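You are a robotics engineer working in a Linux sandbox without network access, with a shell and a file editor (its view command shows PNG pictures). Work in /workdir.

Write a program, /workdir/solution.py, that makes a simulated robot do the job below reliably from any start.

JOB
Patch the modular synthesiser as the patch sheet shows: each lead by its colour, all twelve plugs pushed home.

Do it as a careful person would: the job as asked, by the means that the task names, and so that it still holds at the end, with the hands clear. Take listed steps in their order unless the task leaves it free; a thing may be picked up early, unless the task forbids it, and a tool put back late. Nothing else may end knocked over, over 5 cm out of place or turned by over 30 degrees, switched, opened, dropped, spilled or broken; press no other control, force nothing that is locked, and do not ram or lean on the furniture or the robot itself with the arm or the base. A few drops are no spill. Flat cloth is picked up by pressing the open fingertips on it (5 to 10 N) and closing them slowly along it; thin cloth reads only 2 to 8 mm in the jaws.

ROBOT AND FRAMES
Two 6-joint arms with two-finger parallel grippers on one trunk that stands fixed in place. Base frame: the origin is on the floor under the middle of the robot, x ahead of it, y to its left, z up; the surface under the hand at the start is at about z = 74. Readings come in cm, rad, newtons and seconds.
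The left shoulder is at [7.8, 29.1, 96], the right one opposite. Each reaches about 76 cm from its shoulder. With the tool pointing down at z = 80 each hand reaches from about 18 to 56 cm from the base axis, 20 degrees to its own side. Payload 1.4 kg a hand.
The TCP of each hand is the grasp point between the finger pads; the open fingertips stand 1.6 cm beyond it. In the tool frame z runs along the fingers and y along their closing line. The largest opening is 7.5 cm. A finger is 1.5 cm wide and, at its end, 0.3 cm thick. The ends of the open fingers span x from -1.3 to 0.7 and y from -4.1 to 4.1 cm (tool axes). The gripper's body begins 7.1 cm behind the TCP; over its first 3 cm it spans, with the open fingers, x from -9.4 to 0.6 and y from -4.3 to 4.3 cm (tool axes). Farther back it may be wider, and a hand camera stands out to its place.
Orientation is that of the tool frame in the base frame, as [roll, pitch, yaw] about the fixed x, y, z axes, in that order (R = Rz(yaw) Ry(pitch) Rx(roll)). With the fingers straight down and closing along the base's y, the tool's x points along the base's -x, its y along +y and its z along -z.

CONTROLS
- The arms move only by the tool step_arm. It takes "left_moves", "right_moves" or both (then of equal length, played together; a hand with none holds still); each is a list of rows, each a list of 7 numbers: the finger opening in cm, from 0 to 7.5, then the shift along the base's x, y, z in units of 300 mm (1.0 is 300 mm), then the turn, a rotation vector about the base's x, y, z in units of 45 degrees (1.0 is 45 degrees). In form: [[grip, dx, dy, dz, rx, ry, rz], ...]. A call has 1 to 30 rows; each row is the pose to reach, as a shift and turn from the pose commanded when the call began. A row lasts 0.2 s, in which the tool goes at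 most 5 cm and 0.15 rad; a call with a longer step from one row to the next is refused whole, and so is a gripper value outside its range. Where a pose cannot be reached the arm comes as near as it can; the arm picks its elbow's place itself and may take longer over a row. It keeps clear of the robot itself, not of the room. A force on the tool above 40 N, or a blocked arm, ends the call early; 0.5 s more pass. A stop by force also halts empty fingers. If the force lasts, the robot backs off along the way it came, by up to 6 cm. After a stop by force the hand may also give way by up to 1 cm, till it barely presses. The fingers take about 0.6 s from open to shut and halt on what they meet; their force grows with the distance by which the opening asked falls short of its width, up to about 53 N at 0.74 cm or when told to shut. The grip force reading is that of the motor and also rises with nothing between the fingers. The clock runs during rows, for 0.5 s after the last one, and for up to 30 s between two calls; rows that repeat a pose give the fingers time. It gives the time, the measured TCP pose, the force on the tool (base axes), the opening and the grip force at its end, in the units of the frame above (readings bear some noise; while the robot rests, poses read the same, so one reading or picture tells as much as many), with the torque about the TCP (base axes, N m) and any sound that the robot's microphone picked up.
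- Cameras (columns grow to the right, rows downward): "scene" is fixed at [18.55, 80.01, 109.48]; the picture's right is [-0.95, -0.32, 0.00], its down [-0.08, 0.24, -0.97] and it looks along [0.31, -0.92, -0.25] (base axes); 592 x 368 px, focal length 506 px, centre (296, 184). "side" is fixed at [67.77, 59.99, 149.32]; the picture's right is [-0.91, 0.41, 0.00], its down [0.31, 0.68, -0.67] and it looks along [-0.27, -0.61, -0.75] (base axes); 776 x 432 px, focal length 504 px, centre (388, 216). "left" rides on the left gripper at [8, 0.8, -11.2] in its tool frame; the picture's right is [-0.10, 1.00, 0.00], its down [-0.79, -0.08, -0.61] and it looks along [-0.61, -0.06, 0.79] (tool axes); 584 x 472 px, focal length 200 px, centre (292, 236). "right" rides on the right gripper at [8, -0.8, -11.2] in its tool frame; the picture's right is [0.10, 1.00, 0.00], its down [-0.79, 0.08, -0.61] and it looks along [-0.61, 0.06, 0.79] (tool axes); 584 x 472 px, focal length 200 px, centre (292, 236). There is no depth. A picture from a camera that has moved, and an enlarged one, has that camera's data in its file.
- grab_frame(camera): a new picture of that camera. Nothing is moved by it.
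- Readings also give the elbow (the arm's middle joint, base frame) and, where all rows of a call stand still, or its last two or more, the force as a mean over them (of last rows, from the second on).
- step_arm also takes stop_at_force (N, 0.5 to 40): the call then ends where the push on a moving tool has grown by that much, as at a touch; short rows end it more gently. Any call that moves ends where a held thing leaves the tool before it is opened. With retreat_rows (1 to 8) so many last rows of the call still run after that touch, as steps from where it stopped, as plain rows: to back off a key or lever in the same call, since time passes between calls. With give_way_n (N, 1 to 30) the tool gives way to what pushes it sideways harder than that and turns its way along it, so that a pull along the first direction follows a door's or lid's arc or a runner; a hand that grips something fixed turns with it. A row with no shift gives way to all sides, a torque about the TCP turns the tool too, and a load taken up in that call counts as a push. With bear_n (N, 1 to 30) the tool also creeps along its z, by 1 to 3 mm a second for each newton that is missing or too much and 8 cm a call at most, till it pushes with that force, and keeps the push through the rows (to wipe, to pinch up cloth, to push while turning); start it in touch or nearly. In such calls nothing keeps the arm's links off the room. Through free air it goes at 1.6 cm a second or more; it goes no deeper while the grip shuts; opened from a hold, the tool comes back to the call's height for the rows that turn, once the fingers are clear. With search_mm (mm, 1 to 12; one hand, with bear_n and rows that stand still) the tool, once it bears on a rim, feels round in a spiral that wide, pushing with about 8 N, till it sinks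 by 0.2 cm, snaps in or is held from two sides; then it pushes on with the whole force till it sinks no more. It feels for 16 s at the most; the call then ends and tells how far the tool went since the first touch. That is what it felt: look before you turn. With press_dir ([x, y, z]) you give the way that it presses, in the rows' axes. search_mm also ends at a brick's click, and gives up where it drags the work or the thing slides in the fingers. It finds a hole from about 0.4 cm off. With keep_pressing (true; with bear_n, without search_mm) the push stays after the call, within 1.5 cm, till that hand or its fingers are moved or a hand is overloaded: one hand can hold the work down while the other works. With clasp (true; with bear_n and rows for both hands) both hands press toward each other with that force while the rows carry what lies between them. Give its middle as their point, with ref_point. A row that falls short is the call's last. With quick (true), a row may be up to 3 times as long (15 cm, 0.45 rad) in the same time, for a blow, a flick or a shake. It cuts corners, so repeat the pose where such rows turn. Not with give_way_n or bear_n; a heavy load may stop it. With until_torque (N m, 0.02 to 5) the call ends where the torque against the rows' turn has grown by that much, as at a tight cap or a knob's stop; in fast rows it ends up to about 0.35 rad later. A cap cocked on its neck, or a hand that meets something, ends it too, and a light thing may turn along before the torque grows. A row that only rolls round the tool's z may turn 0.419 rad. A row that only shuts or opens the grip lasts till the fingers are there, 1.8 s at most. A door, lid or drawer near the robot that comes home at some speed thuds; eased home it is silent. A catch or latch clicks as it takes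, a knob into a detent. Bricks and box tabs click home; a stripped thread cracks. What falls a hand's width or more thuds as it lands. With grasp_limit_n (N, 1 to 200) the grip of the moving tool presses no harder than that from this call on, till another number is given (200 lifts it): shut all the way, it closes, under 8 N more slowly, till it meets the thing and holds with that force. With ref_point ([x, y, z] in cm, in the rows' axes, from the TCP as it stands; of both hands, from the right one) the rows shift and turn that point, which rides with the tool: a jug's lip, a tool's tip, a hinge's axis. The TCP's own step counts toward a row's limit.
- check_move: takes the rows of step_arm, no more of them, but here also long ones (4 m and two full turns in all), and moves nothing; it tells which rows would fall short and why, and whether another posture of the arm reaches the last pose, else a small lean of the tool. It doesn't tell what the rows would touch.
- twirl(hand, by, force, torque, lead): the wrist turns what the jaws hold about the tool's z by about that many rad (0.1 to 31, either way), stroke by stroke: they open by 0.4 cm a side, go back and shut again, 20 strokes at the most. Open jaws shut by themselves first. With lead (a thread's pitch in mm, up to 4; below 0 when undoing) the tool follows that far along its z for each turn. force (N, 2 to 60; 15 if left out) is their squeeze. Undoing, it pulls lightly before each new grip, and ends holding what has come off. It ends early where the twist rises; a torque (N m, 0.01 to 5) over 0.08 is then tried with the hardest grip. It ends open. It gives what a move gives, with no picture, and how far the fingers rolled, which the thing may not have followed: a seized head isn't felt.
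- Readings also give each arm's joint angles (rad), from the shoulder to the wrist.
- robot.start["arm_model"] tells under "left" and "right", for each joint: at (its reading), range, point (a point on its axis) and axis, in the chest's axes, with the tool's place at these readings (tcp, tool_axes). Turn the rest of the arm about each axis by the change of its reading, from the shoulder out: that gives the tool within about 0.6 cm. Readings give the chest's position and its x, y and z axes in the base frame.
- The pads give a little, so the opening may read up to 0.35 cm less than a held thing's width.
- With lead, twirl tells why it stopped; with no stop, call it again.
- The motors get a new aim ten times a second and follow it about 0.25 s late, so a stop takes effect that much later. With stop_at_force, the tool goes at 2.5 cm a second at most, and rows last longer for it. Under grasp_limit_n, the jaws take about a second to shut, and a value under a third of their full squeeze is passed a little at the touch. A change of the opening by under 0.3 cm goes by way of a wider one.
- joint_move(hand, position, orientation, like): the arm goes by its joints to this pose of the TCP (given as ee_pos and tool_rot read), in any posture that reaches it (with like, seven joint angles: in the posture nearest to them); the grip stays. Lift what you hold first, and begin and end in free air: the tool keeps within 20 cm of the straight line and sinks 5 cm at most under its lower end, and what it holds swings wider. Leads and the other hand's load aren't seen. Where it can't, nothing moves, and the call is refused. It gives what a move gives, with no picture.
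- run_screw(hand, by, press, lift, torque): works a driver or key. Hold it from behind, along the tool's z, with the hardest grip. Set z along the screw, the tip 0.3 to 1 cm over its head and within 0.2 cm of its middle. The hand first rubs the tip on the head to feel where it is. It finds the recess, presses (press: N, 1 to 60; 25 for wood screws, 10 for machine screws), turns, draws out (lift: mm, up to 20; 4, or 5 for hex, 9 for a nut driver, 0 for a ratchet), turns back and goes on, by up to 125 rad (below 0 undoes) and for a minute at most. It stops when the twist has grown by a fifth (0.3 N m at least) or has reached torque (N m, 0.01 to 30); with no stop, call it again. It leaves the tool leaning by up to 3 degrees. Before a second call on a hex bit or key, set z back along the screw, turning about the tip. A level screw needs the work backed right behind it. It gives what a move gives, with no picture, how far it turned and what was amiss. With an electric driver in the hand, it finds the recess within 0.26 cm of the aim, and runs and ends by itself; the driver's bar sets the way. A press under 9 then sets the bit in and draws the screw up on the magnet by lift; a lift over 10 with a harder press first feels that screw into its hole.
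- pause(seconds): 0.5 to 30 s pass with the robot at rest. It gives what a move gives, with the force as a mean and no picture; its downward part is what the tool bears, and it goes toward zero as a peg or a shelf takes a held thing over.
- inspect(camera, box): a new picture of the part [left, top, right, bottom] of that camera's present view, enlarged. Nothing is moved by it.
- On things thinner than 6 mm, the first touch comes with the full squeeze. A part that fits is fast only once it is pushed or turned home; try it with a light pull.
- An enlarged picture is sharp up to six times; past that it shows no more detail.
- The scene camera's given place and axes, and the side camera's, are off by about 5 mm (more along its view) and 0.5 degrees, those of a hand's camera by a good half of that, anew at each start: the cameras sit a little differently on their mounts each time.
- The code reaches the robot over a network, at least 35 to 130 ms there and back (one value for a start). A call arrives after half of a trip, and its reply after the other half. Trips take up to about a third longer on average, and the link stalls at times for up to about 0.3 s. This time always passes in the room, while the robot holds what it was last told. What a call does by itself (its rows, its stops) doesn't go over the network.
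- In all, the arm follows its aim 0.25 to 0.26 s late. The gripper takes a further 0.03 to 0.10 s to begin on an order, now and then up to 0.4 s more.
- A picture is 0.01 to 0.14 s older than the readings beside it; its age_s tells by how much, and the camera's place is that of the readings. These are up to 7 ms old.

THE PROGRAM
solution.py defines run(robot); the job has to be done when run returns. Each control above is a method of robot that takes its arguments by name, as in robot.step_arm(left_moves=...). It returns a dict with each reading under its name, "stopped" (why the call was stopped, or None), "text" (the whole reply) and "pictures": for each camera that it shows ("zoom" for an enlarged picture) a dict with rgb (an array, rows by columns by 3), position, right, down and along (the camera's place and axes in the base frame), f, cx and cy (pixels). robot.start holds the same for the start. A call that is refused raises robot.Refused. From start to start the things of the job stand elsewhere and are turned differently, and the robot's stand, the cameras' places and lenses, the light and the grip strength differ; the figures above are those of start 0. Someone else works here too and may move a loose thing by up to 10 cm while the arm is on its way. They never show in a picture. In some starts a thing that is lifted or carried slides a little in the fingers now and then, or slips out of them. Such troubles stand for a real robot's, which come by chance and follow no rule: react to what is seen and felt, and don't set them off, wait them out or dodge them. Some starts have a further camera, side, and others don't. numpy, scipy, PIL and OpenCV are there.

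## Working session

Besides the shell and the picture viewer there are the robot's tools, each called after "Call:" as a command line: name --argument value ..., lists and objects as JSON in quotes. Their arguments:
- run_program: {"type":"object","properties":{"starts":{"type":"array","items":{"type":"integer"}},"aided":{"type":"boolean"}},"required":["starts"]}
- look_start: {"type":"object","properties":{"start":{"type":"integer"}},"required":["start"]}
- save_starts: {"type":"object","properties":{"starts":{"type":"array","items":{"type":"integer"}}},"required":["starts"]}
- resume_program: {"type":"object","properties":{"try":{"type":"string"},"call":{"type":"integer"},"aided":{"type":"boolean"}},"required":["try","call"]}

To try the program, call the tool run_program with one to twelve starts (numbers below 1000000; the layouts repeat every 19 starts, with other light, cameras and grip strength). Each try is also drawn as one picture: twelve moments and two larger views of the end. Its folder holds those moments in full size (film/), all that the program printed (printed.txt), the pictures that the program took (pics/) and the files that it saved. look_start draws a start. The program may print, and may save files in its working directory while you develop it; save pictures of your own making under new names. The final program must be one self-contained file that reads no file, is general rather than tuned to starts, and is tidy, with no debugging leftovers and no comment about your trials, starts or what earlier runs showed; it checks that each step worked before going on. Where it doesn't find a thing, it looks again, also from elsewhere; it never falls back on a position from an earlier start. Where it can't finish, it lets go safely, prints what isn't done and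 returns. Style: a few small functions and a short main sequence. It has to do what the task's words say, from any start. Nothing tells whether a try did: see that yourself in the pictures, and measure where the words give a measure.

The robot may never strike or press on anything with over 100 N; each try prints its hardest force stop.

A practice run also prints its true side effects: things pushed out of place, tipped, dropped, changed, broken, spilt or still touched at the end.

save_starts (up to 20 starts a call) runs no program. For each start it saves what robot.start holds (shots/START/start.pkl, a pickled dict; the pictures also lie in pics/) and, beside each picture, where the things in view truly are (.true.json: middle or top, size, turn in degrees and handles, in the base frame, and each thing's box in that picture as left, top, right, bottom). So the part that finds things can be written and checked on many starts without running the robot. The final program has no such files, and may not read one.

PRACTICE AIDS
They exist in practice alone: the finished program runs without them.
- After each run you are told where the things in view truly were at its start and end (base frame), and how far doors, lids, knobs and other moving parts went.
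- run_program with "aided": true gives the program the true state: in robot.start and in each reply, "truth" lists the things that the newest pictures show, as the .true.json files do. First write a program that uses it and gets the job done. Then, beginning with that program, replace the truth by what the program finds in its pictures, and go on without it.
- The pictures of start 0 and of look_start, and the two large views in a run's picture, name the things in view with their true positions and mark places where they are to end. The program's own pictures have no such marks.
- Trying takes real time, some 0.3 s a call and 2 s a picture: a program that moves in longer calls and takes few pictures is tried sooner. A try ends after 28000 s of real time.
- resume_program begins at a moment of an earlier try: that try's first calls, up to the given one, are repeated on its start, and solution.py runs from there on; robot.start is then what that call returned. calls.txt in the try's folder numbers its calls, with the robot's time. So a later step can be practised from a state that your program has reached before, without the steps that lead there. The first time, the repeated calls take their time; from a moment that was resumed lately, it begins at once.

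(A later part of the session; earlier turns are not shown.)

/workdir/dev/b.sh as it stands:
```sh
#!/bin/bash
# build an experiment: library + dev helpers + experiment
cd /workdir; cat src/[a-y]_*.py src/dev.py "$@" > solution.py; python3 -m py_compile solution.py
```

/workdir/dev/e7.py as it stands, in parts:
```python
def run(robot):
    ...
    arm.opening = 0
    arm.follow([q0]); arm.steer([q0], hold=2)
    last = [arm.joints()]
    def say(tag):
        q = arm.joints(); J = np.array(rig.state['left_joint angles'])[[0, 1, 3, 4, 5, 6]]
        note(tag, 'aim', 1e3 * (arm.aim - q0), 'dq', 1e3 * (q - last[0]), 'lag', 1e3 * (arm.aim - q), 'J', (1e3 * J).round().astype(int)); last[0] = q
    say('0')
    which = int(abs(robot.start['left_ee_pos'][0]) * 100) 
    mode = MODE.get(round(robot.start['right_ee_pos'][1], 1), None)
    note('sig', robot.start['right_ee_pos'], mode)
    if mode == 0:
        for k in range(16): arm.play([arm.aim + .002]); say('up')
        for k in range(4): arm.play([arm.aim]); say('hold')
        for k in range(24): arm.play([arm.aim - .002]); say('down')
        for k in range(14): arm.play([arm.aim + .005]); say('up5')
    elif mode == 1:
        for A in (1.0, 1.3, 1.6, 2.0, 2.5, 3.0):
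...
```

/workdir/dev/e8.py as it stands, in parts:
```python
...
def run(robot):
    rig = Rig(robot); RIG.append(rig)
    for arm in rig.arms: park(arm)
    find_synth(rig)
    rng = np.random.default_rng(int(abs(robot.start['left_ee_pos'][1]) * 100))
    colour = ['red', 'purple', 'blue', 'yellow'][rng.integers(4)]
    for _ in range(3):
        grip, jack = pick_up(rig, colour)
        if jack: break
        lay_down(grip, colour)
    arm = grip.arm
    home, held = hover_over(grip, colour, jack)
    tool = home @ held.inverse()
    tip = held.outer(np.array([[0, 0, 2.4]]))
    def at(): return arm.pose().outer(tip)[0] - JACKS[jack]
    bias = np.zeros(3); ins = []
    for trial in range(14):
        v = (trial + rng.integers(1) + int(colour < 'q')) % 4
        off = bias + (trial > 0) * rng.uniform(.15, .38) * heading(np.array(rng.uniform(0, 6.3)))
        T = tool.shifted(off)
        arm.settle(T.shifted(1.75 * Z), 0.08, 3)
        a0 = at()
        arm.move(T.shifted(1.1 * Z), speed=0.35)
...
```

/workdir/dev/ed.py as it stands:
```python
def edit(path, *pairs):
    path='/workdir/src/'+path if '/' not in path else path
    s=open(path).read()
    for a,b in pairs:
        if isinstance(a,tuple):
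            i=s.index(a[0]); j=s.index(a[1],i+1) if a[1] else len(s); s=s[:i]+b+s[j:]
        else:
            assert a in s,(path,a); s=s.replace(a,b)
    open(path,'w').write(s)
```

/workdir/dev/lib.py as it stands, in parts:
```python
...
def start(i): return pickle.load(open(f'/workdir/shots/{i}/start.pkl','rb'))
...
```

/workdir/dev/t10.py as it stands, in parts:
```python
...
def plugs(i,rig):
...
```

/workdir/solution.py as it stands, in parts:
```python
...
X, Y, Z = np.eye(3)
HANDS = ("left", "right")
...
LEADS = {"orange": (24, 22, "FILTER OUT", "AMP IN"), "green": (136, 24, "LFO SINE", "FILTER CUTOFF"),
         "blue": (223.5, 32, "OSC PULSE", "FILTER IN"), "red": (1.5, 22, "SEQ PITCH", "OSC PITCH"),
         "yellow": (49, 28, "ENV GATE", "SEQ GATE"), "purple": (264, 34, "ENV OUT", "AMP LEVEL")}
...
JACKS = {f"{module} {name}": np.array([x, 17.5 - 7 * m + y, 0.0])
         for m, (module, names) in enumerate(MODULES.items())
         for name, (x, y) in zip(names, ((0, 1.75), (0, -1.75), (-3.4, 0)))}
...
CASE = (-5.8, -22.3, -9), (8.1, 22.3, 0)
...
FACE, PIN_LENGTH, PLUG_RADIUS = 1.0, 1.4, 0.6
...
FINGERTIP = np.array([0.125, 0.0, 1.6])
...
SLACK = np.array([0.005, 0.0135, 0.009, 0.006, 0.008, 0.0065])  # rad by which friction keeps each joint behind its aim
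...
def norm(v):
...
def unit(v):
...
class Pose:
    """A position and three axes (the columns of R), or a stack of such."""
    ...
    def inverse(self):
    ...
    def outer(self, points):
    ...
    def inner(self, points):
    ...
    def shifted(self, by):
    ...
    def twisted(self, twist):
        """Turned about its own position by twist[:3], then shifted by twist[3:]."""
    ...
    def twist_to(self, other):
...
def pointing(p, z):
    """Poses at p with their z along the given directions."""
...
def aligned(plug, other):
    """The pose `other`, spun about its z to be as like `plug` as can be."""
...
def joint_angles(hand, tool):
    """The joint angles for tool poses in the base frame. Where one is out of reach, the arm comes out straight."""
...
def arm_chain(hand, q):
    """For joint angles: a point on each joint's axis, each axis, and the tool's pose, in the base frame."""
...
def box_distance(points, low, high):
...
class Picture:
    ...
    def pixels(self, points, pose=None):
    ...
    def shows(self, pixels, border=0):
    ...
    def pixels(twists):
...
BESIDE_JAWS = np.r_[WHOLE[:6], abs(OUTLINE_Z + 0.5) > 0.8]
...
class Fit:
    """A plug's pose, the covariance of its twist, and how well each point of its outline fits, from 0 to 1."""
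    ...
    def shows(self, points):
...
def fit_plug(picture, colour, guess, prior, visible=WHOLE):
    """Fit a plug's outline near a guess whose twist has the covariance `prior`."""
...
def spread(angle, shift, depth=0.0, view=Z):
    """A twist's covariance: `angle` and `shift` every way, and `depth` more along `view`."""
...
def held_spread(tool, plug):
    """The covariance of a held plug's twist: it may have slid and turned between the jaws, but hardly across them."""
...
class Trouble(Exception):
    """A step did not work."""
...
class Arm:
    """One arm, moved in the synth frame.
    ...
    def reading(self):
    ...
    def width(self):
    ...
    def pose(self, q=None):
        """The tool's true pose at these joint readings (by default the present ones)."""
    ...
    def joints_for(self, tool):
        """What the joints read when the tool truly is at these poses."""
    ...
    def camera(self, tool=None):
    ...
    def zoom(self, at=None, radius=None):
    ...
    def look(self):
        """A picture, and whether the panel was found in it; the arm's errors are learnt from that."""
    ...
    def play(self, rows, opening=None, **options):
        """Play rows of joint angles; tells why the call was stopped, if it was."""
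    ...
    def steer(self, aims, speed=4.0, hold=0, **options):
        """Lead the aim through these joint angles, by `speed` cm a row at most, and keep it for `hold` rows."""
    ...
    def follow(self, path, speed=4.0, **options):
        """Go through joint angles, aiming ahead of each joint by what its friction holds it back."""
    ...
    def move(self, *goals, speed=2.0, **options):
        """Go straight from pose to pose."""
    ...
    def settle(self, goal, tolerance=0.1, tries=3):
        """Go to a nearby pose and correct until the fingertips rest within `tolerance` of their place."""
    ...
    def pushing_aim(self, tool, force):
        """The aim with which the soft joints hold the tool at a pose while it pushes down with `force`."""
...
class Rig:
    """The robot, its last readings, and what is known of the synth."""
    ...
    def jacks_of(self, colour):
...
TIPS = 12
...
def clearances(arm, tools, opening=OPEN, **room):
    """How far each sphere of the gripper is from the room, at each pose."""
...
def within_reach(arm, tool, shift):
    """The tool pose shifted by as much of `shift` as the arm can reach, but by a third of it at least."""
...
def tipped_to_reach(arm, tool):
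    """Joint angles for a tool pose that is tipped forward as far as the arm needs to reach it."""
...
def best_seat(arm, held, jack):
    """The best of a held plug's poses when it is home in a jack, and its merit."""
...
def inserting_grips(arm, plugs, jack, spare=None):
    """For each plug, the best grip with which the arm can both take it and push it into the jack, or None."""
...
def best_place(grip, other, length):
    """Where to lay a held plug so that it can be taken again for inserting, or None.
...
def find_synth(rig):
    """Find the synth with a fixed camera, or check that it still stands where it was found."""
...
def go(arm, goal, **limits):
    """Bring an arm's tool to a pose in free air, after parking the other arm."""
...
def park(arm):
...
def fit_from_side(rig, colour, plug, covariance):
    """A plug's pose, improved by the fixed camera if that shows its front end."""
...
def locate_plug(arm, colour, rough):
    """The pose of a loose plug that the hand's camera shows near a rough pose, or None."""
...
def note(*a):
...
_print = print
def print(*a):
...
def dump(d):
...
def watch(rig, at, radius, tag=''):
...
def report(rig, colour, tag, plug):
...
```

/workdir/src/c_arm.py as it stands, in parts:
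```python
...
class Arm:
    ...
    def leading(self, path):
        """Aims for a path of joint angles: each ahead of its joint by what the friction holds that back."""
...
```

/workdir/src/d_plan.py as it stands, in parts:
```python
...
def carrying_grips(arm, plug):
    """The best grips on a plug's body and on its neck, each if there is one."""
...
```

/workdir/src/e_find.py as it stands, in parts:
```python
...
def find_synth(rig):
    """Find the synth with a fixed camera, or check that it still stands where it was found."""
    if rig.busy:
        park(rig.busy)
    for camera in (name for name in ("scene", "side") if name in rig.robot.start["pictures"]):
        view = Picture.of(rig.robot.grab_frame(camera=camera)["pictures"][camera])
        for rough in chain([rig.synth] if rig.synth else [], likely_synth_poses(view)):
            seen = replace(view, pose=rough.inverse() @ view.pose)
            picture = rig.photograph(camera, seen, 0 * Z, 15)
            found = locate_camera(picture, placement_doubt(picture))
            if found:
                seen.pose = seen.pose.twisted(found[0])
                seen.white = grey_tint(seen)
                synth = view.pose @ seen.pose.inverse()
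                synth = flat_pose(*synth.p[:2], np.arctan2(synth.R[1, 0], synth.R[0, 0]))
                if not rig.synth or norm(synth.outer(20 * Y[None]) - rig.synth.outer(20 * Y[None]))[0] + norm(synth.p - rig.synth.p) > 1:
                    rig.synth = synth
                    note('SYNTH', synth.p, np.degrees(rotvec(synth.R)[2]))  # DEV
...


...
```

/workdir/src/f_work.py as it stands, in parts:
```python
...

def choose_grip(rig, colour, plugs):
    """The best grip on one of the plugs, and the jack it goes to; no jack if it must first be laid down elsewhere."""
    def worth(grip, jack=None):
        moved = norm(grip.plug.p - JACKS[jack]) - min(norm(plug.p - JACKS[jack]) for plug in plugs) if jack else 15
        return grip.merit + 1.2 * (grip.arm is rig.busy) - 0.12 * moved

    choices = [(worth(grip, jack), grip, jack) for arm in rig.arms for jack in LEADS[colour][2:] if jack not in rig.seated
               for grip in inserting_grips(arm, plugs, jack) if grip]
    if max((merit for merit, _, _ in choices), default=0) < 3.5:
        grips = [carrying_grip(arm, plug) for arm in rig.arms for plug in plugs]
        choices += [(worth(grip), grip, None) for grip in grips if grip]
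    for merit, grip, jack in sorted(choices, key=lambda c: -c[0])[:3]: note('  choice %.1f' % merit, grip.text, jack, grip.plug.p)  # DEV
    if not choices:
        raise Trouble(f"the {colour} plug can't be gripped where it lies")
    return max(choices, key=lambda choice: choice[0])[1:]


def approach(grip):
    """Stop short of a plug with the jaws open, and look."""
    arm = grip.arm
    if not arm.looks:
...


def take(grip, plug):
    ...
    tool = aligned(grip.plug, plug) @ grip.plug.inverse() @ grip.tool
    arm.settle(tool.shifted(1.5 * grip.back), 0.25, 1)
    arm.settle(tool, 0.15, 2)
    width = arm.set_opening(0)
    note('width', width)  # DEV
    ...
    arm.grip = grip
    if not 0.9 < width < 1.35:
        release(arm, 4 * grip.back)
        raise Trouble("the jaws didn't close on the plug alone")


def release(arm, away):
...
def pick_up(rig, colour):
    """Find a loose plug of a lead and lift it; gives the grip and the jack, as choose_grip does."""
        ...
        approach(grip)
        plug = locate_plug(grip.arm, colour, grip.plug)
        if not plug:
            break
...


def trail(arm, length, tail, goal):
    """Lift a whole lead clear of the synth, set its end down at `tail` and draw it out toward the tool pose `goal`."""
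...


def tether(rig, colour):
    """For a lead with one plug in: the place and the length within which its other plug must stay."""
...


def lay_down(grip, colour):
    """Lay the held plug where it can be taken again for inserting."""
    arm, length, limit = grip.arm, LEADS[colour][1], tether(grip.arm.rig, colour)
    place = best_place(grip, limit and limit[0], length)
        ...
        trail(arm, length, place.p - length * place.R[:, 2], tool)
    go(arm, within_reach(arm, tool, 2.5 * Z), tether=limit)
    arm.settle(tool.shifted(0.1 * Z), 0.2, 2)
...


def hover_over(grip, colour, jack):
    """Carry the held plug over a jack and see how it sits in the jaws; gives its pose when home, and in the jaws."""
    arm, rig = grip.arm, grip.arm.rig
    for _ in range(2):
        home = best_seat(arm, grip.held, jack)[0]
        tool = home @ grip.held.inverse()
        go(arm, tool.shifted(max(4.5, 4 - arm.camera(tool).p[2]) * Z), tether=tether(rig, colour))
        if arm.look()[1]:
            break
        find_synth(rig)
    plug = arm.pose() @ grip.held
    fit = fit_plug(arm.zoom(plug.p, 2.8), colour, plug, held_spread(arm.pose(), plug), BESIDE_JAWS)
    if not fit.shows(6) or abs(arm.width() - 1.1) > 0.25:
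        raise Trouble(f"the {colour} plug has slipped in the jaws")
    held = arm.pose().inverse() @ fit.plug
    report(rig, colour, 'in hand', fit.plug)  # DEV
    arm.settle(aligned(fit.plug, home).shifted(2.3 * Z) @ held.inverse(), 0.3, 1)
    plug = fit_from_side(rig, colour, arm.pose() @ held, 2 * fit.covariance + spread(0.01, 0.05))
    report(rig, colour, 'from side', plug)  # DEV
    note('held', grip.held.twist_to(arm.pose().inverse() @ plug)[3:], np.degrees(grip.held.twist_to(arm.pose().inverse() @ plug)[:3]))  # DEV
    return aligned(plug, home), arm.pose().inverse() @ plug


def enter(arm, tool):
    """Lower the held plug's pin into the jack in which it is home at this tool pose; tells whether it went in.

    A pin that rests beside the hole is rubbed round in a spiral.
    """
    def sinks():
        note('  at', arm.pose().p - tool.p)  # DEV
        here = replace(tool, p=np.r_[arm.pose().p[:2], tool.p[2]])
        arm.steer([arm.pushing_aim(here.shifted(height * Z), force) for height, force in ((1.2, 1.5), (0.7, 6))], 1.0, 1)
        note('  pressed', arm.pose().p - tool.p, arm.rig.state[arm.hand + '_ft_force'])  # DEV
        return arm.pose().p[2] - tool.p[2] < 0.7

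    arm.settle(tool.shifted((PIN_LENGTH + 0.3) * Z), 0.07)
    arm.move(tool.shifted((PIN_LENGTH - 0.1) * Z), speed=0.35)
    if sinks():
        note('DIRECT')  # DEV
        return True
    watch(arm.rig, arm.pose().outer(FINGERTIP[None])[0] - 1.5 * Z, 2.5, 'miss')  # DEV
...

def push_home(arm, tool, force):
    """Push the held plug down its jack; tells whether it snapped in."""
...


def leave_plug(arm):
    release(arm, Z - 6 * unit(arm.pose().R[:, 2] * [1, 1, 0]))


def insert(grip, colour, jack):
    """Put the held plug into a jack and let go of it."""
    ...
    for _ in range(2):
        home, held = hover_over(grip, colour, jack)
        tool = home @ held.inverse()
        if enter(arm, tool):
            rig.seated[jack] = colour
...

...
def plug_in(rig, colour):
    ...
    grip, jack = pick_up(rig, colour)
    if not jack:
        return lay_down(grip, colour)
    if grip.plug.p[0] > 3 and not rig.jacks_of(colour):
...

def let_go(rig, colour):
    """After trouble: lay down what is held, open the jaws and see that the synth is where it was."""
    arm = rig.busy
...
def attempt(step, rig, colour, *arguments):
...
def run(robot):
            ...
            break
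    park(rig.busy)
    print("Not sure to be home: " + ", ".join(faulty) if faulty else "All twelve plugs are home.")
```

```bash
cd /workdir; python3 - <<'EOF'
exec(open('/workdir/dev/ed.py').read())
edit('f_work.py',
 (("def choose_grip(", "def approach("), '''def choose_grip(rig, colour, plugs):
    """The best grip on one of the plugs, and the jack it goes to; no jack if it must first be laid down elsewhere."""
    def worth(grip, jack=None):
        moved = norm(grip.plug.p - JACKS[jack]) - min(norm(plug.p - JACKS[jack]) for plug in plugs) if jack else 15
        return grip.merit + 1.2 * (grip.arm is rig.busy) - 0.12 * moved + rig.random.normal(0, 0.6 * rig.failures)

    jacks = [jack for jack in LEADS[colour][2:] if jack not in rig.seated]
    if len(jacks) == 2 and any(plug.p[0] > 2 for plug in plugs):
        jacks = []  # a lead behind the jacks is first brought to the front
    choices = [(worth(grip, jack), grip, jack) for arm in rig.arms for jack in jacks
               for grip in inserting_grips(arm, plugs, jack) if grip]
    if max((merit for merit, _, _ in choices), default=0) < 3 or rig.failures > 1:
        choices += [(worth(grip), grip, None) for arm in rig.arms for plug in plugs for grip in carrying_grips(arm, plug)]
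    for merit, grip, jack in sorted(choices, key=lambda c: -c[0])[:3]: note('  choice %.1f' % merit, grip.text, jack, grip.plug.p)  # DEV
    if not choices:
        raise Trouble(f"the {colour} plug can't be gripped where it lies")
    return max(choices, key=lambda choice: choice[0])[1:]


'''),
 ("    arm.settle(tool.shifted(1.5 * grip.back), 0.25, 1)\n    arm.settle(tool, 0.15, 2)\n", "    arm.settle(tool.shifted(1.5 * grip.back), 0.3, 2)\n    arm.settle(tool, 0.2, 2)\n"),
 ("    if not 0.9 < width < 1.35:\n", "    if abs(width - grip.width) > 0.27:\n"),
 ("        plug = locate_plug(grip.arm, colour, grip.plug)\n", "        plug = locate_plug(grip.arm, colour, grip.plug, seen_before=True)\n"),
 (("def trail(", "def tether("), '''def trail(arm, length, goal, pin):
    """Lift a whole lead clear of the synth, set its end down, and draw it out along `pin` toward the tool pose `goal`."""
    here, top = arm.pose(), length + 15
    rise = np.array([min(here.p[0], 12), here.p[1], top]) - here.p
    way = [here.shifted(share * rise) for share in (0.25, 0.5, 1)]
    way += [goal.shifted(height * Z - share * (length + 3) * pin)
            for share, height in ((1, top - goal.p[2]), (1, length + 2), (0.45, 0.8 * length), (0.1, 0.35 * length))]
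    way = [tipped_to_reach(arm, tool) for tool in way]
    arm.follow(way[:4], speed=3)
    watch(arm.rig, arm.pose().p - 15 * Z, 25, 'hang')  # DEV
    arm.follow(way[4:], speed=2.5)
    watch(arm.rig, goal.p - 10 * pin, 25, 'trail')  # DEV


'''),
 (("    arm, length, limit = grip.arm", "    go(arm, within_reach(arm, tool, 2.5"), '''    arm, limit, place = grip.arm, tether(grip.arm.rig, colour), best_place(grip, colour)
    if not place:
        raise Trouble(f"there is no place to lay the {colour} plug")
    tool = place @ grip.held.inverse()
    if not limit:
        trail(arm, LEADS[colour][1], tool, place.R[:, 2])
'''),
 (("def hover_over(", "def push_home("), '''def hover_over(grip, colour, jack):
    """Carry the held plug over a jack and see how it sits in the jaws; gives its pose when home."""
    arm, rig = grip.arm, grip.arm.rig
    home = best_seat(arm, grip.held, jack)[0]
    for height in (4, 8, 6):
        tool = home @ grip.held.inverse()
        go(arm, tool.shifted(max(4.5, height - arm.camera(tool).p[2]) * Z), tether=tether(rig, colour))
        if arm.look()[1]:
            break
    else:
        raise Trouble(f"{jack} isn't in view")
    plug = arm.pose() @ grip.held
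    covariance = held_spread(arm.pose(), plug)
    fit = fit_plug(arm.zoom(plug.p, 2.8), colour, plug, covariance, BESIDE_JAWS)
    if fit.shows(6):
        grip.held, covariance = arm.pose().inverse() @ fit.plug, 2 * fit.covariance + spread(0.01, 0.05)
    report(rig, colour, 'in hand' if fit.shows(6) else 'NOT SEEN in hand', fit.plug)  # DEV
    arm.move(aligned(fit.plug, home).shifted(2.5 * Z) @ grip.held.inverse())
    plug = fit_from_side(rig, colour, arm.pose() @ grip.held, covariance)
    report(rig, colour, 'from side', plug)  # DEV
    grip.held, home = arm.pose().inverse() @ plug, aligned(plug, home)
    gap = clearances(arm, (home @ grip.held.inverse())[None], spare=jack)[0, TIPS:].min()
    note('held phi %.0f gap %.2f' % (np.degrees(np.arctan2(grip.held.R[0, 2], grip.held.R[2, 2])), gap), grip.held.inner(FINGERTIP[None])[0])  # DEV
    if abs(arm.width() - grip.width) > 0.3 or gap < -0.3:
        raise Trouble(f"the {colour} plug has slipped in the jaws")
    return home


def pin_offset(arm, home):
    """Where the held plug's tip is, from its place when the plug is at `home`."""
    tip = (FACE + PIN_LENGTH) * Z[None]
    return ((arm.pose() @ arm.grip.held).outer(tip) - home.outer(tip))[0]


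def enter(arm, home, reach=0.45, sway=0.5, force=3, count=18, period=6, tries=3, jitter=0):
    """Rub the held plug's pin over the jack in which it is to be at `home`; tells whether it went in."""
    tool, bias = home @ arm.grip.held.inverse(), np.zeros(3)
    ahead = unit(tool.R[:, 2] * [1, 1, 0])
    rubbing = (np.outer(np.linspace(-reach, 1.4 * reach, count + 1), ahead)
               + np.outer(sway * np.sin(np.arange(count + 1) * 2 * np.pi / period), np.cross(Z, ahead)))
    way = np.vstack([rubbing[0] + 1.55 * Z, rubbing[0] + 1.35 * Z, rubbing + 1.3 * Z])
    push = np.outer(np.minimum(np.arange(len(way)) / 2, 1), arm.pushing_aim(tool, force) - arm.joints_for(tool))
    F = np.stack([ahead, np.cross(Z, ahead), Z])  # DEV
    for k in range(tries):
        aside = arm.rig.random.normal(0, jitter * (k > 0), 3) * [1, 1, 0]
        if k:
            arm.move(tool.shifted(bias + aside + rubbing[0] + 2.5 * Z))
        arm.settle(tool.shifted(bias + aside + rubbing[0] + 1.8 * Z), 0.2, 2)
        e0 = pin_offset(arm, home) - bias - aside - rubbing[0]  # DEV
        arm.play(arm.leading(arm.joints_for(tool.shifted(bias + aside + way))) + push)
        rubbed = pin_offset(arm, home)
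        here = replace(tool, p=arm.pose().p - 0.2 * Z)
        arm.steer([arm.pushing_aim(here, 9)], 1.5, 1)
        note('  CYCLE', k, F @ e0, F @ rubbed, F @ pin_offset(arm, home))  # DEV
        dump(dict(kind='cycle', k=k, e0=F @ e0, e1=F @ rubbed, e2=F @ pin_offset(arm, home), bias=F @ bias, aside=F @ aside, F=F, clock=arm.rig.state['clock'], hand=arm.hand))  # DEV
        if pin_offset(arm, home)[2] < 0.75:
            return True
        bias += 0.6 * (reach * ahead + aside - rubbed) * [1, 1, 0]
    return False


'''),
 ("    release(arm, Z - 6 * unit(arm.pose().R[:, 2] * [1, 1, 0]))", "    release(arm, -6 * unit(arm.pose().R[:, 2] * [1, 1, 0.7]))"),
 ("        home, held = hover_over(grip, colour, jack)\n        tool = home @ held.inverse()\n        if enter(arm, tool):", "        home = hover_over(grip, colour, jack)\n        tool = home @ grip.held.inverse()\n        if enter(arm, home):"),
 (("    if not jack:\n        return lay_down", "def let_go("), '''    if jack:
        insert(grip, colour, jack)
    else:
        lay_down(grip, colour)


'''),
 ('    """After trouble: lay down what is held, open the jaws and see that the synth is where it was."""', '    """After trouble: lay down what is held and open the jaws; after more, see that the synth is where it was."""'),
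 ("    find_synth(rig)\n\n\ndef attempt", "    if rig.failures == 2:\n        with suppress(Trouble, rig.robot.Refused):\n            find_synth(rig)\n\n\ndef attempt"),
 ("    park(rig.busy)\n    print", "    if rig.busy:\n        park(rig.busy)\n    print"),
)
EOF
cat > dev/e9.py <<'EOF'
LIMIT = 340
VAR = dict(A=dict(reach=0, sway=0, count=1, tries=5, jitter=.15), B=dict(reach=.45, sway=0, count=8, tries=4, jitter=.12),
           C=dict(sway=.45, tries=3), D=dict(sway=.8, tries=3))
def run(robot):
    rig = Rig(robot); RIG.append(rig)
    h = int(abs(robot.start['left_ee_pos'][0]) * 100 + abs(robot.start['right_ee_pos'][1]) * 100)
    rng = np.random.default_rng(h)
    for arm in rig.arms: park(arm)
    find_synth(rig)
    colour = ('red', 'purple', 'blue')[h % 3]
    for _ in range(3):
        if not rig.jacks_of(colour): attempt(plug_in, rig, colour, colour)
    grip = None
    for _ in range(5):
        try:
            grip, jack = pick_up(rig, colour)
            if jack: break
            lay_down(grip, colour)
        except Trouble as t:
            print(t); rig.failures += 1; let_go(rig, colour)
    arm = grip.arm
    for trial in range(99):
        if trial % 3 == 0: home = hover_over(grip, colour, jack)
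        tool = home @ grip.held.inverse(); ahead = unit(tool.R[:, 2] * [1, 1, 0])
        art = rng.normal(0, .18) * ahead + rng.normal(0, .08) * np.cross(Z, ahead)
        v = 'ABCD'[(trial + h) % 4]; t0 = rig.state['clock']
        dump(dict(kind='trial', v=v, art=art, colour=colour, jack=jack, clock=t0))
        ok = enter(arm, home.shifted(art), **VAR[v])
        note('TRIAL', v, ok, art, '%.1f' % (rig.state['clock'] - t0), pin_offset(arm, home))
        dump(dict(kind='done', ok=ok, clock=rig.state['clock']))
        if rig.state['clock'] > LIMIT - 35 and ok:
            push_home(arm, tool, 20); note('FINAL', pin_offset(arm, home)); leave_plug(arm); return
        here = replace(tool, p=arm.pose().p)
        arm.steer([arm.pushing_aim(here.shifted(2 * Z), -1)], 2, 1)
        if pin_offset(arm, home)[2] < 1.5:
            note('STUCK', pin_offset(arm, home))
            for f in (-4, -9, -16):
                if pin_offset(arm, home)[2] < 1.5: arm.steer([arm.pushing_aim(here.shifted(1 * Z), f)], 2, 1)
            arm.steer([arm.joints_for(tool.shifted(3 * Z))], 3, 1)
            home = hover_over(grip, colour, jack)
        arm.move(tool.shifted(2.6 * Z + rng.normal(0, .3, 3) * [1, 1, 0]))
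EOF
bash dev/b.sh dev/e9.py; python3 - <<'EOF'
import ast,builtins
src=open('/workdir/solution.py').read(); t=ast.parse(src)
names=set(dir(builtins))
for n in ast.walk(t):
    if isinstance(n,(ast.FunctionDef,ast.ClassDef)): names.add(n.name)
    elif isinstance(n,ast.Name) and isinstance(n.ctx,ast.Store): names.add(n.id)
    elif isinstance(n,ast.arg): names.add(n.arg)
    elif isinstance(n,ast.alias): names.add((n.asname or n.name).split('.')[0])
    elif isinstance(n,ast.ExceptHandler) and n.name: names.add(n.name)
print({n.id for n in ast.walk(t) if isinstance(n,ast.Name) and n.id not in names})
EOF
```

```text
set()
```

```bash
cd /workdir; cat > dev/undef.py <<'EOF'
import ast,builtins,sys
src=open(sys.argv[1] if len(sys.argv)>1 else '/workdir/solution.py').read(); t=ast.parse(src)
names=set(dir(builtins)); defs=set()
for n in ast.walk(t):
    if isinstance(n,(ast.FunctionDef,ast.ClassDef)): names.add(n.name); defs.add(n.name)
    elif isinstance(n,ast.Name) and isinstance(n.ctx,ast.Store): names.add(n.id); defs.add(n.id)
    elif isinstance(n,ast.arg): names.add(n.arg)
    elif isinstance(n,ast.alias): names.add((n.asname or n.name).split('.')[0]); defs.add((n.asname or n.name).split('.')[0])
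    elif isinstance(n,ast.ExceptHandler) and n.name: names.add(n.name)
used={n.id for n in ast.walk(t) if isinstance(n,ast.Name) and isinstance(n.ctx,ast.Load)}|{n.attr for n in ast.walk(t) if isinstance(n,ast.Attribute)}
print('undefined',{n.id for n in ast.walk(t) if isinstance(n,ast.Name) and n.id not in names}, 'unused', defs-used if len(sys.argv)>1 else '')
EOF
cat > dev/mock.py <<'EOF'
# smoke test: perfect arms, vision replaced by a toy world.  mock.py [extra.py] layouts...
exec(open('/workdir/dev/t10.py').read().split("if __name__")[0])
import copy,traceback,os
os.chdir('/workdir')
for a in sys.argv[1:]:
    if a.endswith('.py'): exec(compile(open(a).read(),a,'exec'))
def dump(d): pass
def keep(*a): pass
def note(*a):
    if '-v' in sys.argv and not any(k in str(a[0]) for k in ('short','settle','fit','best','way','panel','starts','rest')): _print('%6.1f'%RIG[0].state['clock'],*a)
WATCH=False
class Mock:
    class Refused(Exception): pass
    def __init__(s,i):
        s.i=i; s.start=start(i); s.st={k:v for k,v in s.start.items() if k!='pictures'}; s.st['text']=''; s.st['stopped']=None
        s.P={h:Pose(np.array(s.st[h+'_ee_pos']),Rotation.from_euler('xyz',s.st[h+'_tool_rot']).as_matrix()) for h in HANDS}; s.low=9
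    def grab_frame(s,camera): return dict(pictures={camera:s.start['pictures'][camera]})
    def inspect(s,camera,box):
        p=dict(s.start['pictures'][camera]); l,t,r,b=box; W=p['rgb'].shape[1]; k=W/(r-l)
        assert 0<=l<r<=W and 0<=t<b<=p['rgb'].shape[0],box
        p.update(rgb=cv2.resize(p['rgb'][t:b,l:r],None,fx=k,fy=k,interpolation=cv2.INTER_CUBIC),f=p['f']*k,cx=(p['cx']-l)*k,cy=(p['cy']-t)*k)
        return dict(pictures=dict(zoom=p))
    def step_arm(s,left_moves=None,right_moves=None,**o):
        h,M=('left',left_moves) if left_moves else ('right',right_moves); M=np.array(M); assert len(M)<=30
        P0=s.P[h]; last=P0; rig=RIG[0]; stack=[f.name for f in traceback.extract_stack()]; worst=0,None
        for m in M:
            P=P0.twisted(np.r_[m[4:]*np.pi/4,m[1:4]*30]); t=last.twist_to(P); last=P
            if norm(t[:3])>.15 or norm(t[3:])>5: _print('ROW TOO LONG',t,stack[-5:]); raise s.Refused('row')
            if rig.synth and rig.busy and not {'enter','push_home','leave_plug'}&set(stack):
                T=rig.synth.inverse()@P
                c=clearances(rig.busy,T[None],rig.busy.opening,stand=24,spare=None)[0,TIPS:].min()
                if c<worst[0] and not any(norm(T.p-JACKS[j])<8 for j in rig.seated): worst=c,T.p
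        if worst[0]<-.5: _print('   COLLISION %.2f'%worst[0],worst[1],stack[-6:-3])
        s.P[h]=P; s.st=dict(s.st); s.st['clock']+=.7+.2*len(M); s.st.pop('heard',0)
        q0=joint_angles(h,Pose(np.array(s.st[h+'_ee_pos']),Rotation.from_euler('xyz',s.st[h+'_tool_rot']).as_matrix()))
        q=joint_angles(h,P); q=q-np.clip(q-q0,-SLACK,SLACK); P=arm_chain(h,q)[2]
        if stack[-3] in('enter','push_home') or stack[-4] in('enter','push_home') and stack[-3]=='steer': P=RIG[0].busy.reading().shifted(-.7*Z*(stack[-4]!='push_home'))
        s.st[h+'_ee_pos']=P.p; s.st[h+'_tool_rot']=Rotation.from_matrix(P.R).as_euler('xyz'); s.st[h+'_gripper_width']=max(M[-1,0],WIDTH[0])
        if 'push_home' in stack: s.st['heard']='snap'
        return s.st
def look(self):
    self.looks+=1; return Picture(self.lens.rgb,self.camera(),self.lens.f,self.lens.centre),True
Arm.look=look
W={}; WIDTH=[1.06]
_take=take
def take(grip,plug): WIDTH[0]=grip.width; _take(grip,plug)
def guess_plugs(picture,colour):
    rig=RIG[0]
    if not W:
        W.update(plugs(rig.robot.i,rig))
        for c,x in (('red',-21),('yellow',-18),('blue',-15),('purple',-10)):
            h=LEADS[c][1]/2+2.2; W.setdefault(c,[pointing(np.array([x,-3+k*h,-4.4]),k*Y) for k in (1,-1)])
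    js=rig.jacks_of(colour)
    if js and len(W[colour])==2:
        J=JACKS[js[0]]; far=max(W[colour],key=lambda p:norm(p.p-LAST[0])); d=unit((far.p-J)*[1,1,0]); p=J+d*min(LEADS[colour][1]-7,norm(far.p-J)); p[0]=min(p[0],-7.5); p[2]=-3.7; W[colour]=[pointing(p,d-.4*Z)]
    return [p for p in W[colour] if picture.shows(picture.pixels(p.p[None]))[0] and (box_distance(p.p+np.linspace(0,.5,30)[:,None]*(picture.pose.p-p.p),*CASE)>0).all()]
LAST=[0]
def locate_plug(arm,colour,rough,seen_before=False):
    if seen_before: LAST[0]=rough.p
    return rough
def fit_plug(picture,colour,guess,prior,visible=None): return Fit(guess,prior/4,np.ones(34))
_bp=best_place
def best_place(grip,c):
    r=_bp(grip,c)
    if r: W[c]=[r]+([] if RIG[0].jacks_of(c) else [pointing(r.p-(LEADS[c][1]+4.4)*r.R[:,2],-r.R[:,2])])
    return r
for i in [int(a) for a in sys.argv[1:] if a.isdigit()]:
    RIG.clear(); W.clear(); t=time.time(); _print('#### layout',i)
    try: run(Mock(i))
    except SystemExit: pass
    _print('cpu %.0f'%(time.time()-t),'clock %.0f'%RIG[0].state['clock'])
EOF
timeout 500 python3 dev/mock.py -v 0 2>&1 | cut -c1-150 | grep -v -e survey -e "in hand" -e "from side" -e " close " | head -120
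```

```text
#### layout 0
   5.2 SYNTH [53.9   7.54 79.  ] 0.4508220616766155
   5.2 ===== red 0
   9.1 found red [-20.82  10.23  -4.4 ] [0. 1. 0.]
   9.1 found red [-20.93 -16.17  -4.4 ] [-0. -1.  0.]
   9.1   choice 7.4 l phi59 tilt0 skew0 e0.60 aside0.00 gap0.83 fault0.00 m6.2 OSC PITCH [-20.82  10.23  -4.4 ]
   9.1   choice 7.3 l phi59 tilt0 skew0 e0.60 aside-0.03 gap0.79 fault0.01 m6.1 SEQ PITCH [-20.82  10.23  -4.4 ]
   9.1   choice 4.4 r phi59 tilt0 skew0 e0.60 aside0.01 gap0.82 fault0.00 m6.1 OSC PITCH [-20.93 -16.17  -4.4 ]
  17.1 width 1.1
  26.4 held phi 60 gap 1.76 [-0.31 -0.   -0.15]
  32.4   lag [ 2.7  3.7 -3.  13.4 -2.7  2.1] [-0.1, 0.3, 0.0]
  34.1   lag [-0.1  2.6  4.  32.  -2.3  0.4] [-0.1, 0.3, 0.0]
  34.1   CYCLE 0 [-0.   -0.02  1.8 ] [-0.45 -0.02  1.1 ] [-0.45 -0.02  0.4 ]
  36.0 HEARD snap
  36.0   lag [-0.1  9.   9.1 63.1 -5.1  0.4] [-0.1, 0.3, 0.0]
  36.0   pushed [0.  0.  0.4] [-0.1, 0.3, 0.0] 1
  37.7 HEARD snap
  37.7   lag [-0.1  0.4  0.4  3.2 -0.2  0.4] [-0.1, 0.3, 0.0]
  40.3 SEATED OSC PITCH red [ 0.   12.25  1.  ] [-0. -0. -1.]
  40.3 ===== red 1
  43.6 found red [-8.89  0.17 -3.7 ] [-0.55 -0.75 -0.37]
  43.6   choice 5.8 l phi68 tilt-33 skew0 e0.61 aside-0.08 gap0.32 fault0.00 m4.6 SEQ PITCH [-8.89  0.17 -3.7 ]
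  49.4 width 1.1
  56.6 held phi 68 gap 1.26 [-0.39 -0.   -0.15]
  62.6   lag [ 2.3  3.6 -5.1 15.6 -2.9  1.2] [-0.1, 0.3, 0.0]
  64.5   lag [ 0.7  2.1  4.1 36.7 -2.5  0.1] [-0.1, 0.3, 0.0]
  64.5   CYCLE 0 [-0.04  0.14  1.96] [-0.49  0.14  1.26] [-0.49  0.14  0.56]
  66.4 HEARD snap
  66.4   lag [ 0.7  9.3  8.5 71.3 -4.1  0.1] [-0.1, 0.3, 0.0]
  66.4   pushed [0.   0.   0.55] [-0.1, 0.3, 0.0] 1
  68.1 HEARD snap
  68.1   lag [ 0.7  0.3  0.4  4.3 -1.4  0.1] [-0.1, 0.3, 0.0]
  70.7 SEATED SEQ PITCH red [ 0.   15.75  1.  ] [ 0. -0. -1.]
  70.7 ===== yellow 0
  74.2 found yellow [-16.44   7.99  -4.4 ] [0.07 1.   0.  ]
  74.2 found yellow [-18.69 -24.29  -4.4 ] [-0.07 -1.    0.  ]
  74.2   choice 7.4 l phi58 tilt0 skew0 e0.60 aside-0.02 gap0.72 fault0.00 m6.2 ENV GATE [-16.44   7.99  -4.4 ]
  74.2   choice 7.4 l phi60 tilt0 skew0 e0.59 aside0.01 gap0.86 fault0.00 m6.2 SEQ GATE [-16.44   7.99  -4.4 ]
  74.2   choice 4.0 r phi59 tilt0 skew0 e0.60 aside0.01 gap0.79 fault0.00 m6.2 ENV GATE [-18.69 -24.29  -4.4 ]
  81.8 width 1.1
  91.1 held phi 58 gap 1.81 [-0.29  0.   -0.15]
  97.1   lag [ 3.5  1.8 -2.8 12.1 -3.4  2.1] [-0.1, 0.3, 0.0]
  99.0   lag [-0.1  2.9  4.  29.7 -3.7  0.1] [-0.1, 0.3, 0.0]
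  99.0   CYCLE 0 [ 0.   -0.03  1.8 ] [-0.45 -0.03  1.1 ] [-0.45 -0.03  0.4 ]
 100.9 HEARD snap
 100.9   lag [-0.1  9.3  9.3 58.7 -8.3  0.1] [-0.1, 0.3, 0.0]
 100.9   pushed [0.  0.  0.4] [-0.1, 0.3, 0.0] 1
 102.6 HEARD snap
 102.6   lag [-0.1  0.5  0.4  3.1 -0.3  0.1] [-0.1, 0.3, 0.0]
 105.2 SEATED ENV GATE yellow [0.   5.25 1.  ] [ 0. -0. -1.]
 105.2 ===== yellow 1
 108.1 found yellow [-11.23 -12.5   -3.7 ] [-0.5  -0.78 -0.37]
 108.1   choice 7.4 l phi64 tilt-1 skew0 e0.75 aside-0.00 gap0.70 fault0.00 m6.2 SEQ GATE [-11.23 -12.5   -3.7 ]
 108.1   choice 6.1 r phi64 tilt0 skew0 e0.75 aside0.01 gap0.71 fault0.00 m6.1 SEQ GATE [-11.23 -12.5   -3.7 ]
 114.1 width 1.1
 121.7 held phi 64 gap 1.58 [-0.5  -0.   -0.15]
 127.7   lag [ 2.2  3.6 -4.9 15.  -2.1  1.1] [-0.1, 0.3, 0.0]
 129.6   lag [ 0.   1.6  3.5 37.4 -1.3 -0.2] [-0.1, 0.3, 0.0]
 129.6   CYCLE 0 [ 0.08 -0.01  2.05] [-0.37 -0.01  1.35] [-0.37 -0.01  0.65]
 131.5 HEARD snap
 131.5   lag [ 0.   9.   7.9 68.9 -2.8 -0.2] [-0.1, 0.3, 0.0]
 131.5   pushed [0.   0.   0.64] [-0.1, 0.3, 0.0] 1
 133.2 HEARD snap
 133.2   lag [ 0.   0.1  0.   5.7 -0.1 -0.2] [-0.1, 0.3, 0.0]
 136.7 SEATED SEQ GATE yellow [-3.4 17.5  1. ] [ 0. -0. -1.]
 136.7 ===== blue 0
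 140.0 found blue [-14.19  14.58  -4.4 ] [-0.01  1.    0.  ]
 140.0 found blue [-13.67 -21.83  -4.4 ] [ 0.01 -1.    0.  ]
 140.0   choice 6.4 l phi60 tilt0 skew0 e0.59 aside-0.01 gap0.85 fault0.00 m6.2 FILTER IN [-14.19  14.58  -4.4 ]
 140.0   choice 6.2 r phi58 tilt0 skew0 e0.59 aside0.01 gap0.72 fault0.00 m6.2 FILTER IN [-13.67 -21.83  -4.4 ]
 140.0   choice 5.6 l phi63 tilt0 skew0 e0.59 aside0.00 gap1.04 fault0.00 m4.4 OSC PULSE [-14.19  14.58  -4.4 ]
 147.6 width 1.1
 156.0 held phi 60 gap 1.74 [-0.31  0.   -0.15]
 162.0   lag [ 4.1  1.9 -2.7 10.3 -4.8  2.5] [-0.1, 0.3, 0.0]
 163.9   lag [ 0.   3.6  4.3 26.  -6.5  0. ] [-0.1, 0.3, 0.0]
 163.9   CYCLE 0 [0.01 0.01 1.81] [-0.44  0.01  1.11] [-0.44  0.01  0.41]
 165.8 HEARD snap
 165.8   lag [  0.   10.3   9.8  52.  -14.2   0. ] [-0.1, 0.3, 0.0]
 165.8   pushed [0.   0.   0.41] [-0.1, 0.3, 0.0] 1
 167.5 HEARD snap
 167.5   lag [ 0.   0.5  0.5  2.6 -0.8  0. ] [-0.1, 0.3, 0.0]
 170.1 SEATED FILTER IN blue [ 0.   -8.75  1.  ] [ 0. -0. -1.]
 170.1 ===== blue 1
 173.6 found blue [-14.04 -22.18  -3.7 ] [-0.67 -0.64 -0.37]
 173.6   choice 5.7 l phi63 tilt-9 skew0 e0.75 aside-0.00 gap1.80 fault0.00 m4.5 OSC PULSE [-14.04 -22.18  -3.7 ]
 173.6   choice 4.6 r phi62 tilt0 skew0 e0.75 aside-0.01 gap1.29 fault0.00 m4.6 OSC PULSE [-14.04 -22.18  -3.7 ]
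 179.6 width 1.1
 187.0 held phi 63 gap 1.07 [-0.49  0.   -0.15]
 193.2   lag [ 3.9  1.9 -2.6 12.5 -3.9  2. ] [-0.1, 0.3, 0.0]
 195.1   lag [ 0.   2.6  3.6 32.8 -4.2 -0.2] [-0.1, 0.3, 0.0]
 195.1   CYCLE 0 [ 0.07 -0.03  2.07] [-0.38 -0.03  1.37] [-0.38 -0.03  0.67]
 197.0 HEARD snap
 197.0   lag [ 0.   9.7  8.5 61.5 -9.3 -0.2] [-0.1, 0.3, 0.0]
 197.0   pushed [0.   0.   0.67] [-0.1, 0.3, 0.0] 1
 198.7 HEARD snap
 198.7   lag [ 0.   0.3  0.   5.  -0.5 -0.2] [-0.1, 0.3, 0.0]
 201.3 SEATED OSC PULSE blue [0.   8.75 1.  ] [ 0. -0. -1.]
 201.3 ===== orange 0
 211.1 found orange [11.    8.18 -4.4 ] [-0.02  1.    0.  ]
 211.1 found orange [ 11.51 -18.23  -4.4 ] [ 0.02 -1.    0.  ]
 211.1   choice -1.6 r phi139 tilt-18 skew1 e0.53 aside0.19 gap-0.16 fault0.17 m0.2 None [ 11.51 -18.23  -4.4 ]
 211.1   choice -1.8 NECK l phi123 tilt14 skew-2 e0.14 aside-0.25 gap-0.04 fault0.03 m-1.2 None [11.    8.18 -4.4 ]
 211.1   choice -2.6 NECK r phi125 tilt-22 skew8 e0.60 aside0.25 gap-0.19 fault0.19 m-0.8 None [ 11.51 -18.23  -4.4 ]
 214.2   lag [ 1.1 -2.   3.8 -2.2 -1.9 -0.6] [-0.1, 0.3, 0.0]
 217.1   lag [ 1.  -2.1  3.4 -1.8 -1.1 -1.1] [-0.1, 0.3, 0.0]
 218.0   lag [ 1.  -2.1  3.4 -1.8 -1.1 -1.1] [-0.1, 0.3, 0.0]
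   COLLISION -0.56 [ 11.25 -19.05  -4.  ] ['settle', 'move', 'follow']
 231.8 width 1.1
 233.3 place [-16.  -23.   -4.4] [ 0. -1. -0.] 2.3
 251.8 ===== orange 0
 255.7 found orange [-16.  -23.   -4.4] [ 0. -1.  0.]
 255.7 found orange [-16.    3.4  -4.4] [-0.  1. -0.]
 255.7   choice 7.4 r phi58 tilt0 skew0 e0.59 aside-0.01 gap0.77 fault0.00 m6.2 AMP IN [-16.  -23.   -4.4]
 255.7   choice 7.3 r phi61 tilt0 skew0 e0.60 aside0.04 gap0.91 fault0.00 m6.1 FILTER OUT [-16.  -23.   -4.4]
 255.7   choice 5.8 l phi58 tilt0 skew0 e0.60 aside-0.01 gap0.70 fault0.00 m6.1 FILTER OUT [-16.    3.4  -4.4]
 262.1 width 1.1
 271.4 held phi 59 gap 1.80 [-0.29 -0.   -0.15]
 277.4   lag [-1.7  3.8 -4.8 13.6  1.8 -0.7] [-0.7, -1.0, 0.1]
 279.3   lag [ 0.   3.1  4.1 28.7  4.4 -0.1] [-0.7, -1.0, 0.1]
 279.3   CYCLE 0 [-0.    0.01  1.8 ] [-0.45  0.01  1.1 ] [-0.45  0.01  0.4 ]
```

```bash
cd /workdir; python3 - <<'EOF'
exec(open('/workdir/dev/ed.py').read())
edit('f_work.py',
 ("        return grip.merit + 1.2 * (grip.arm is rig.busy) - 0.12 * moved + rig.random.normal(0, 0.6 * rig.failures)\n",
  """        crossed = jack and grip.plug.R[1, 2] * (JACKS[jack][1] - np.mean([JACKS[other][1] for other in jacks])) < 0
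        return (grip.merit + 1.2 * (grip.arm is rig.busy) - 0.12 * moved - 1.5 * bool(crossed)
                + rig.random.normal(0, 0.6 * rig.failures))
"""))
EOF
timeout 500 python3 dev/mock.py 0 2>&1 | tail -5;  timeout 500 python3 dev/mock.py dev/e9.py 2 2>&1 | tail -5; bash dev/b.sh dev/e9.py; python3 dev/undef.py
```

```text
#### layout 0
499 All twelve plugs are home.
cpu 26 clock 499
   COLLISION -0.61 [-3.7  -6.89 -0.37] ['<module>', 'run']
   COLLISION -0.63 [-3.47 -6.85 -0.4 ] ['<module>', 'run']
   COLLISION -0.69 [-2.99 -7.06 -0.46] ['<module>', 'run']
   COLLISION -0.61 [-3.69 -6.96 -0.38] ['<module>', 'run']
cpu 4 clock 314
undefined set() unused 
```

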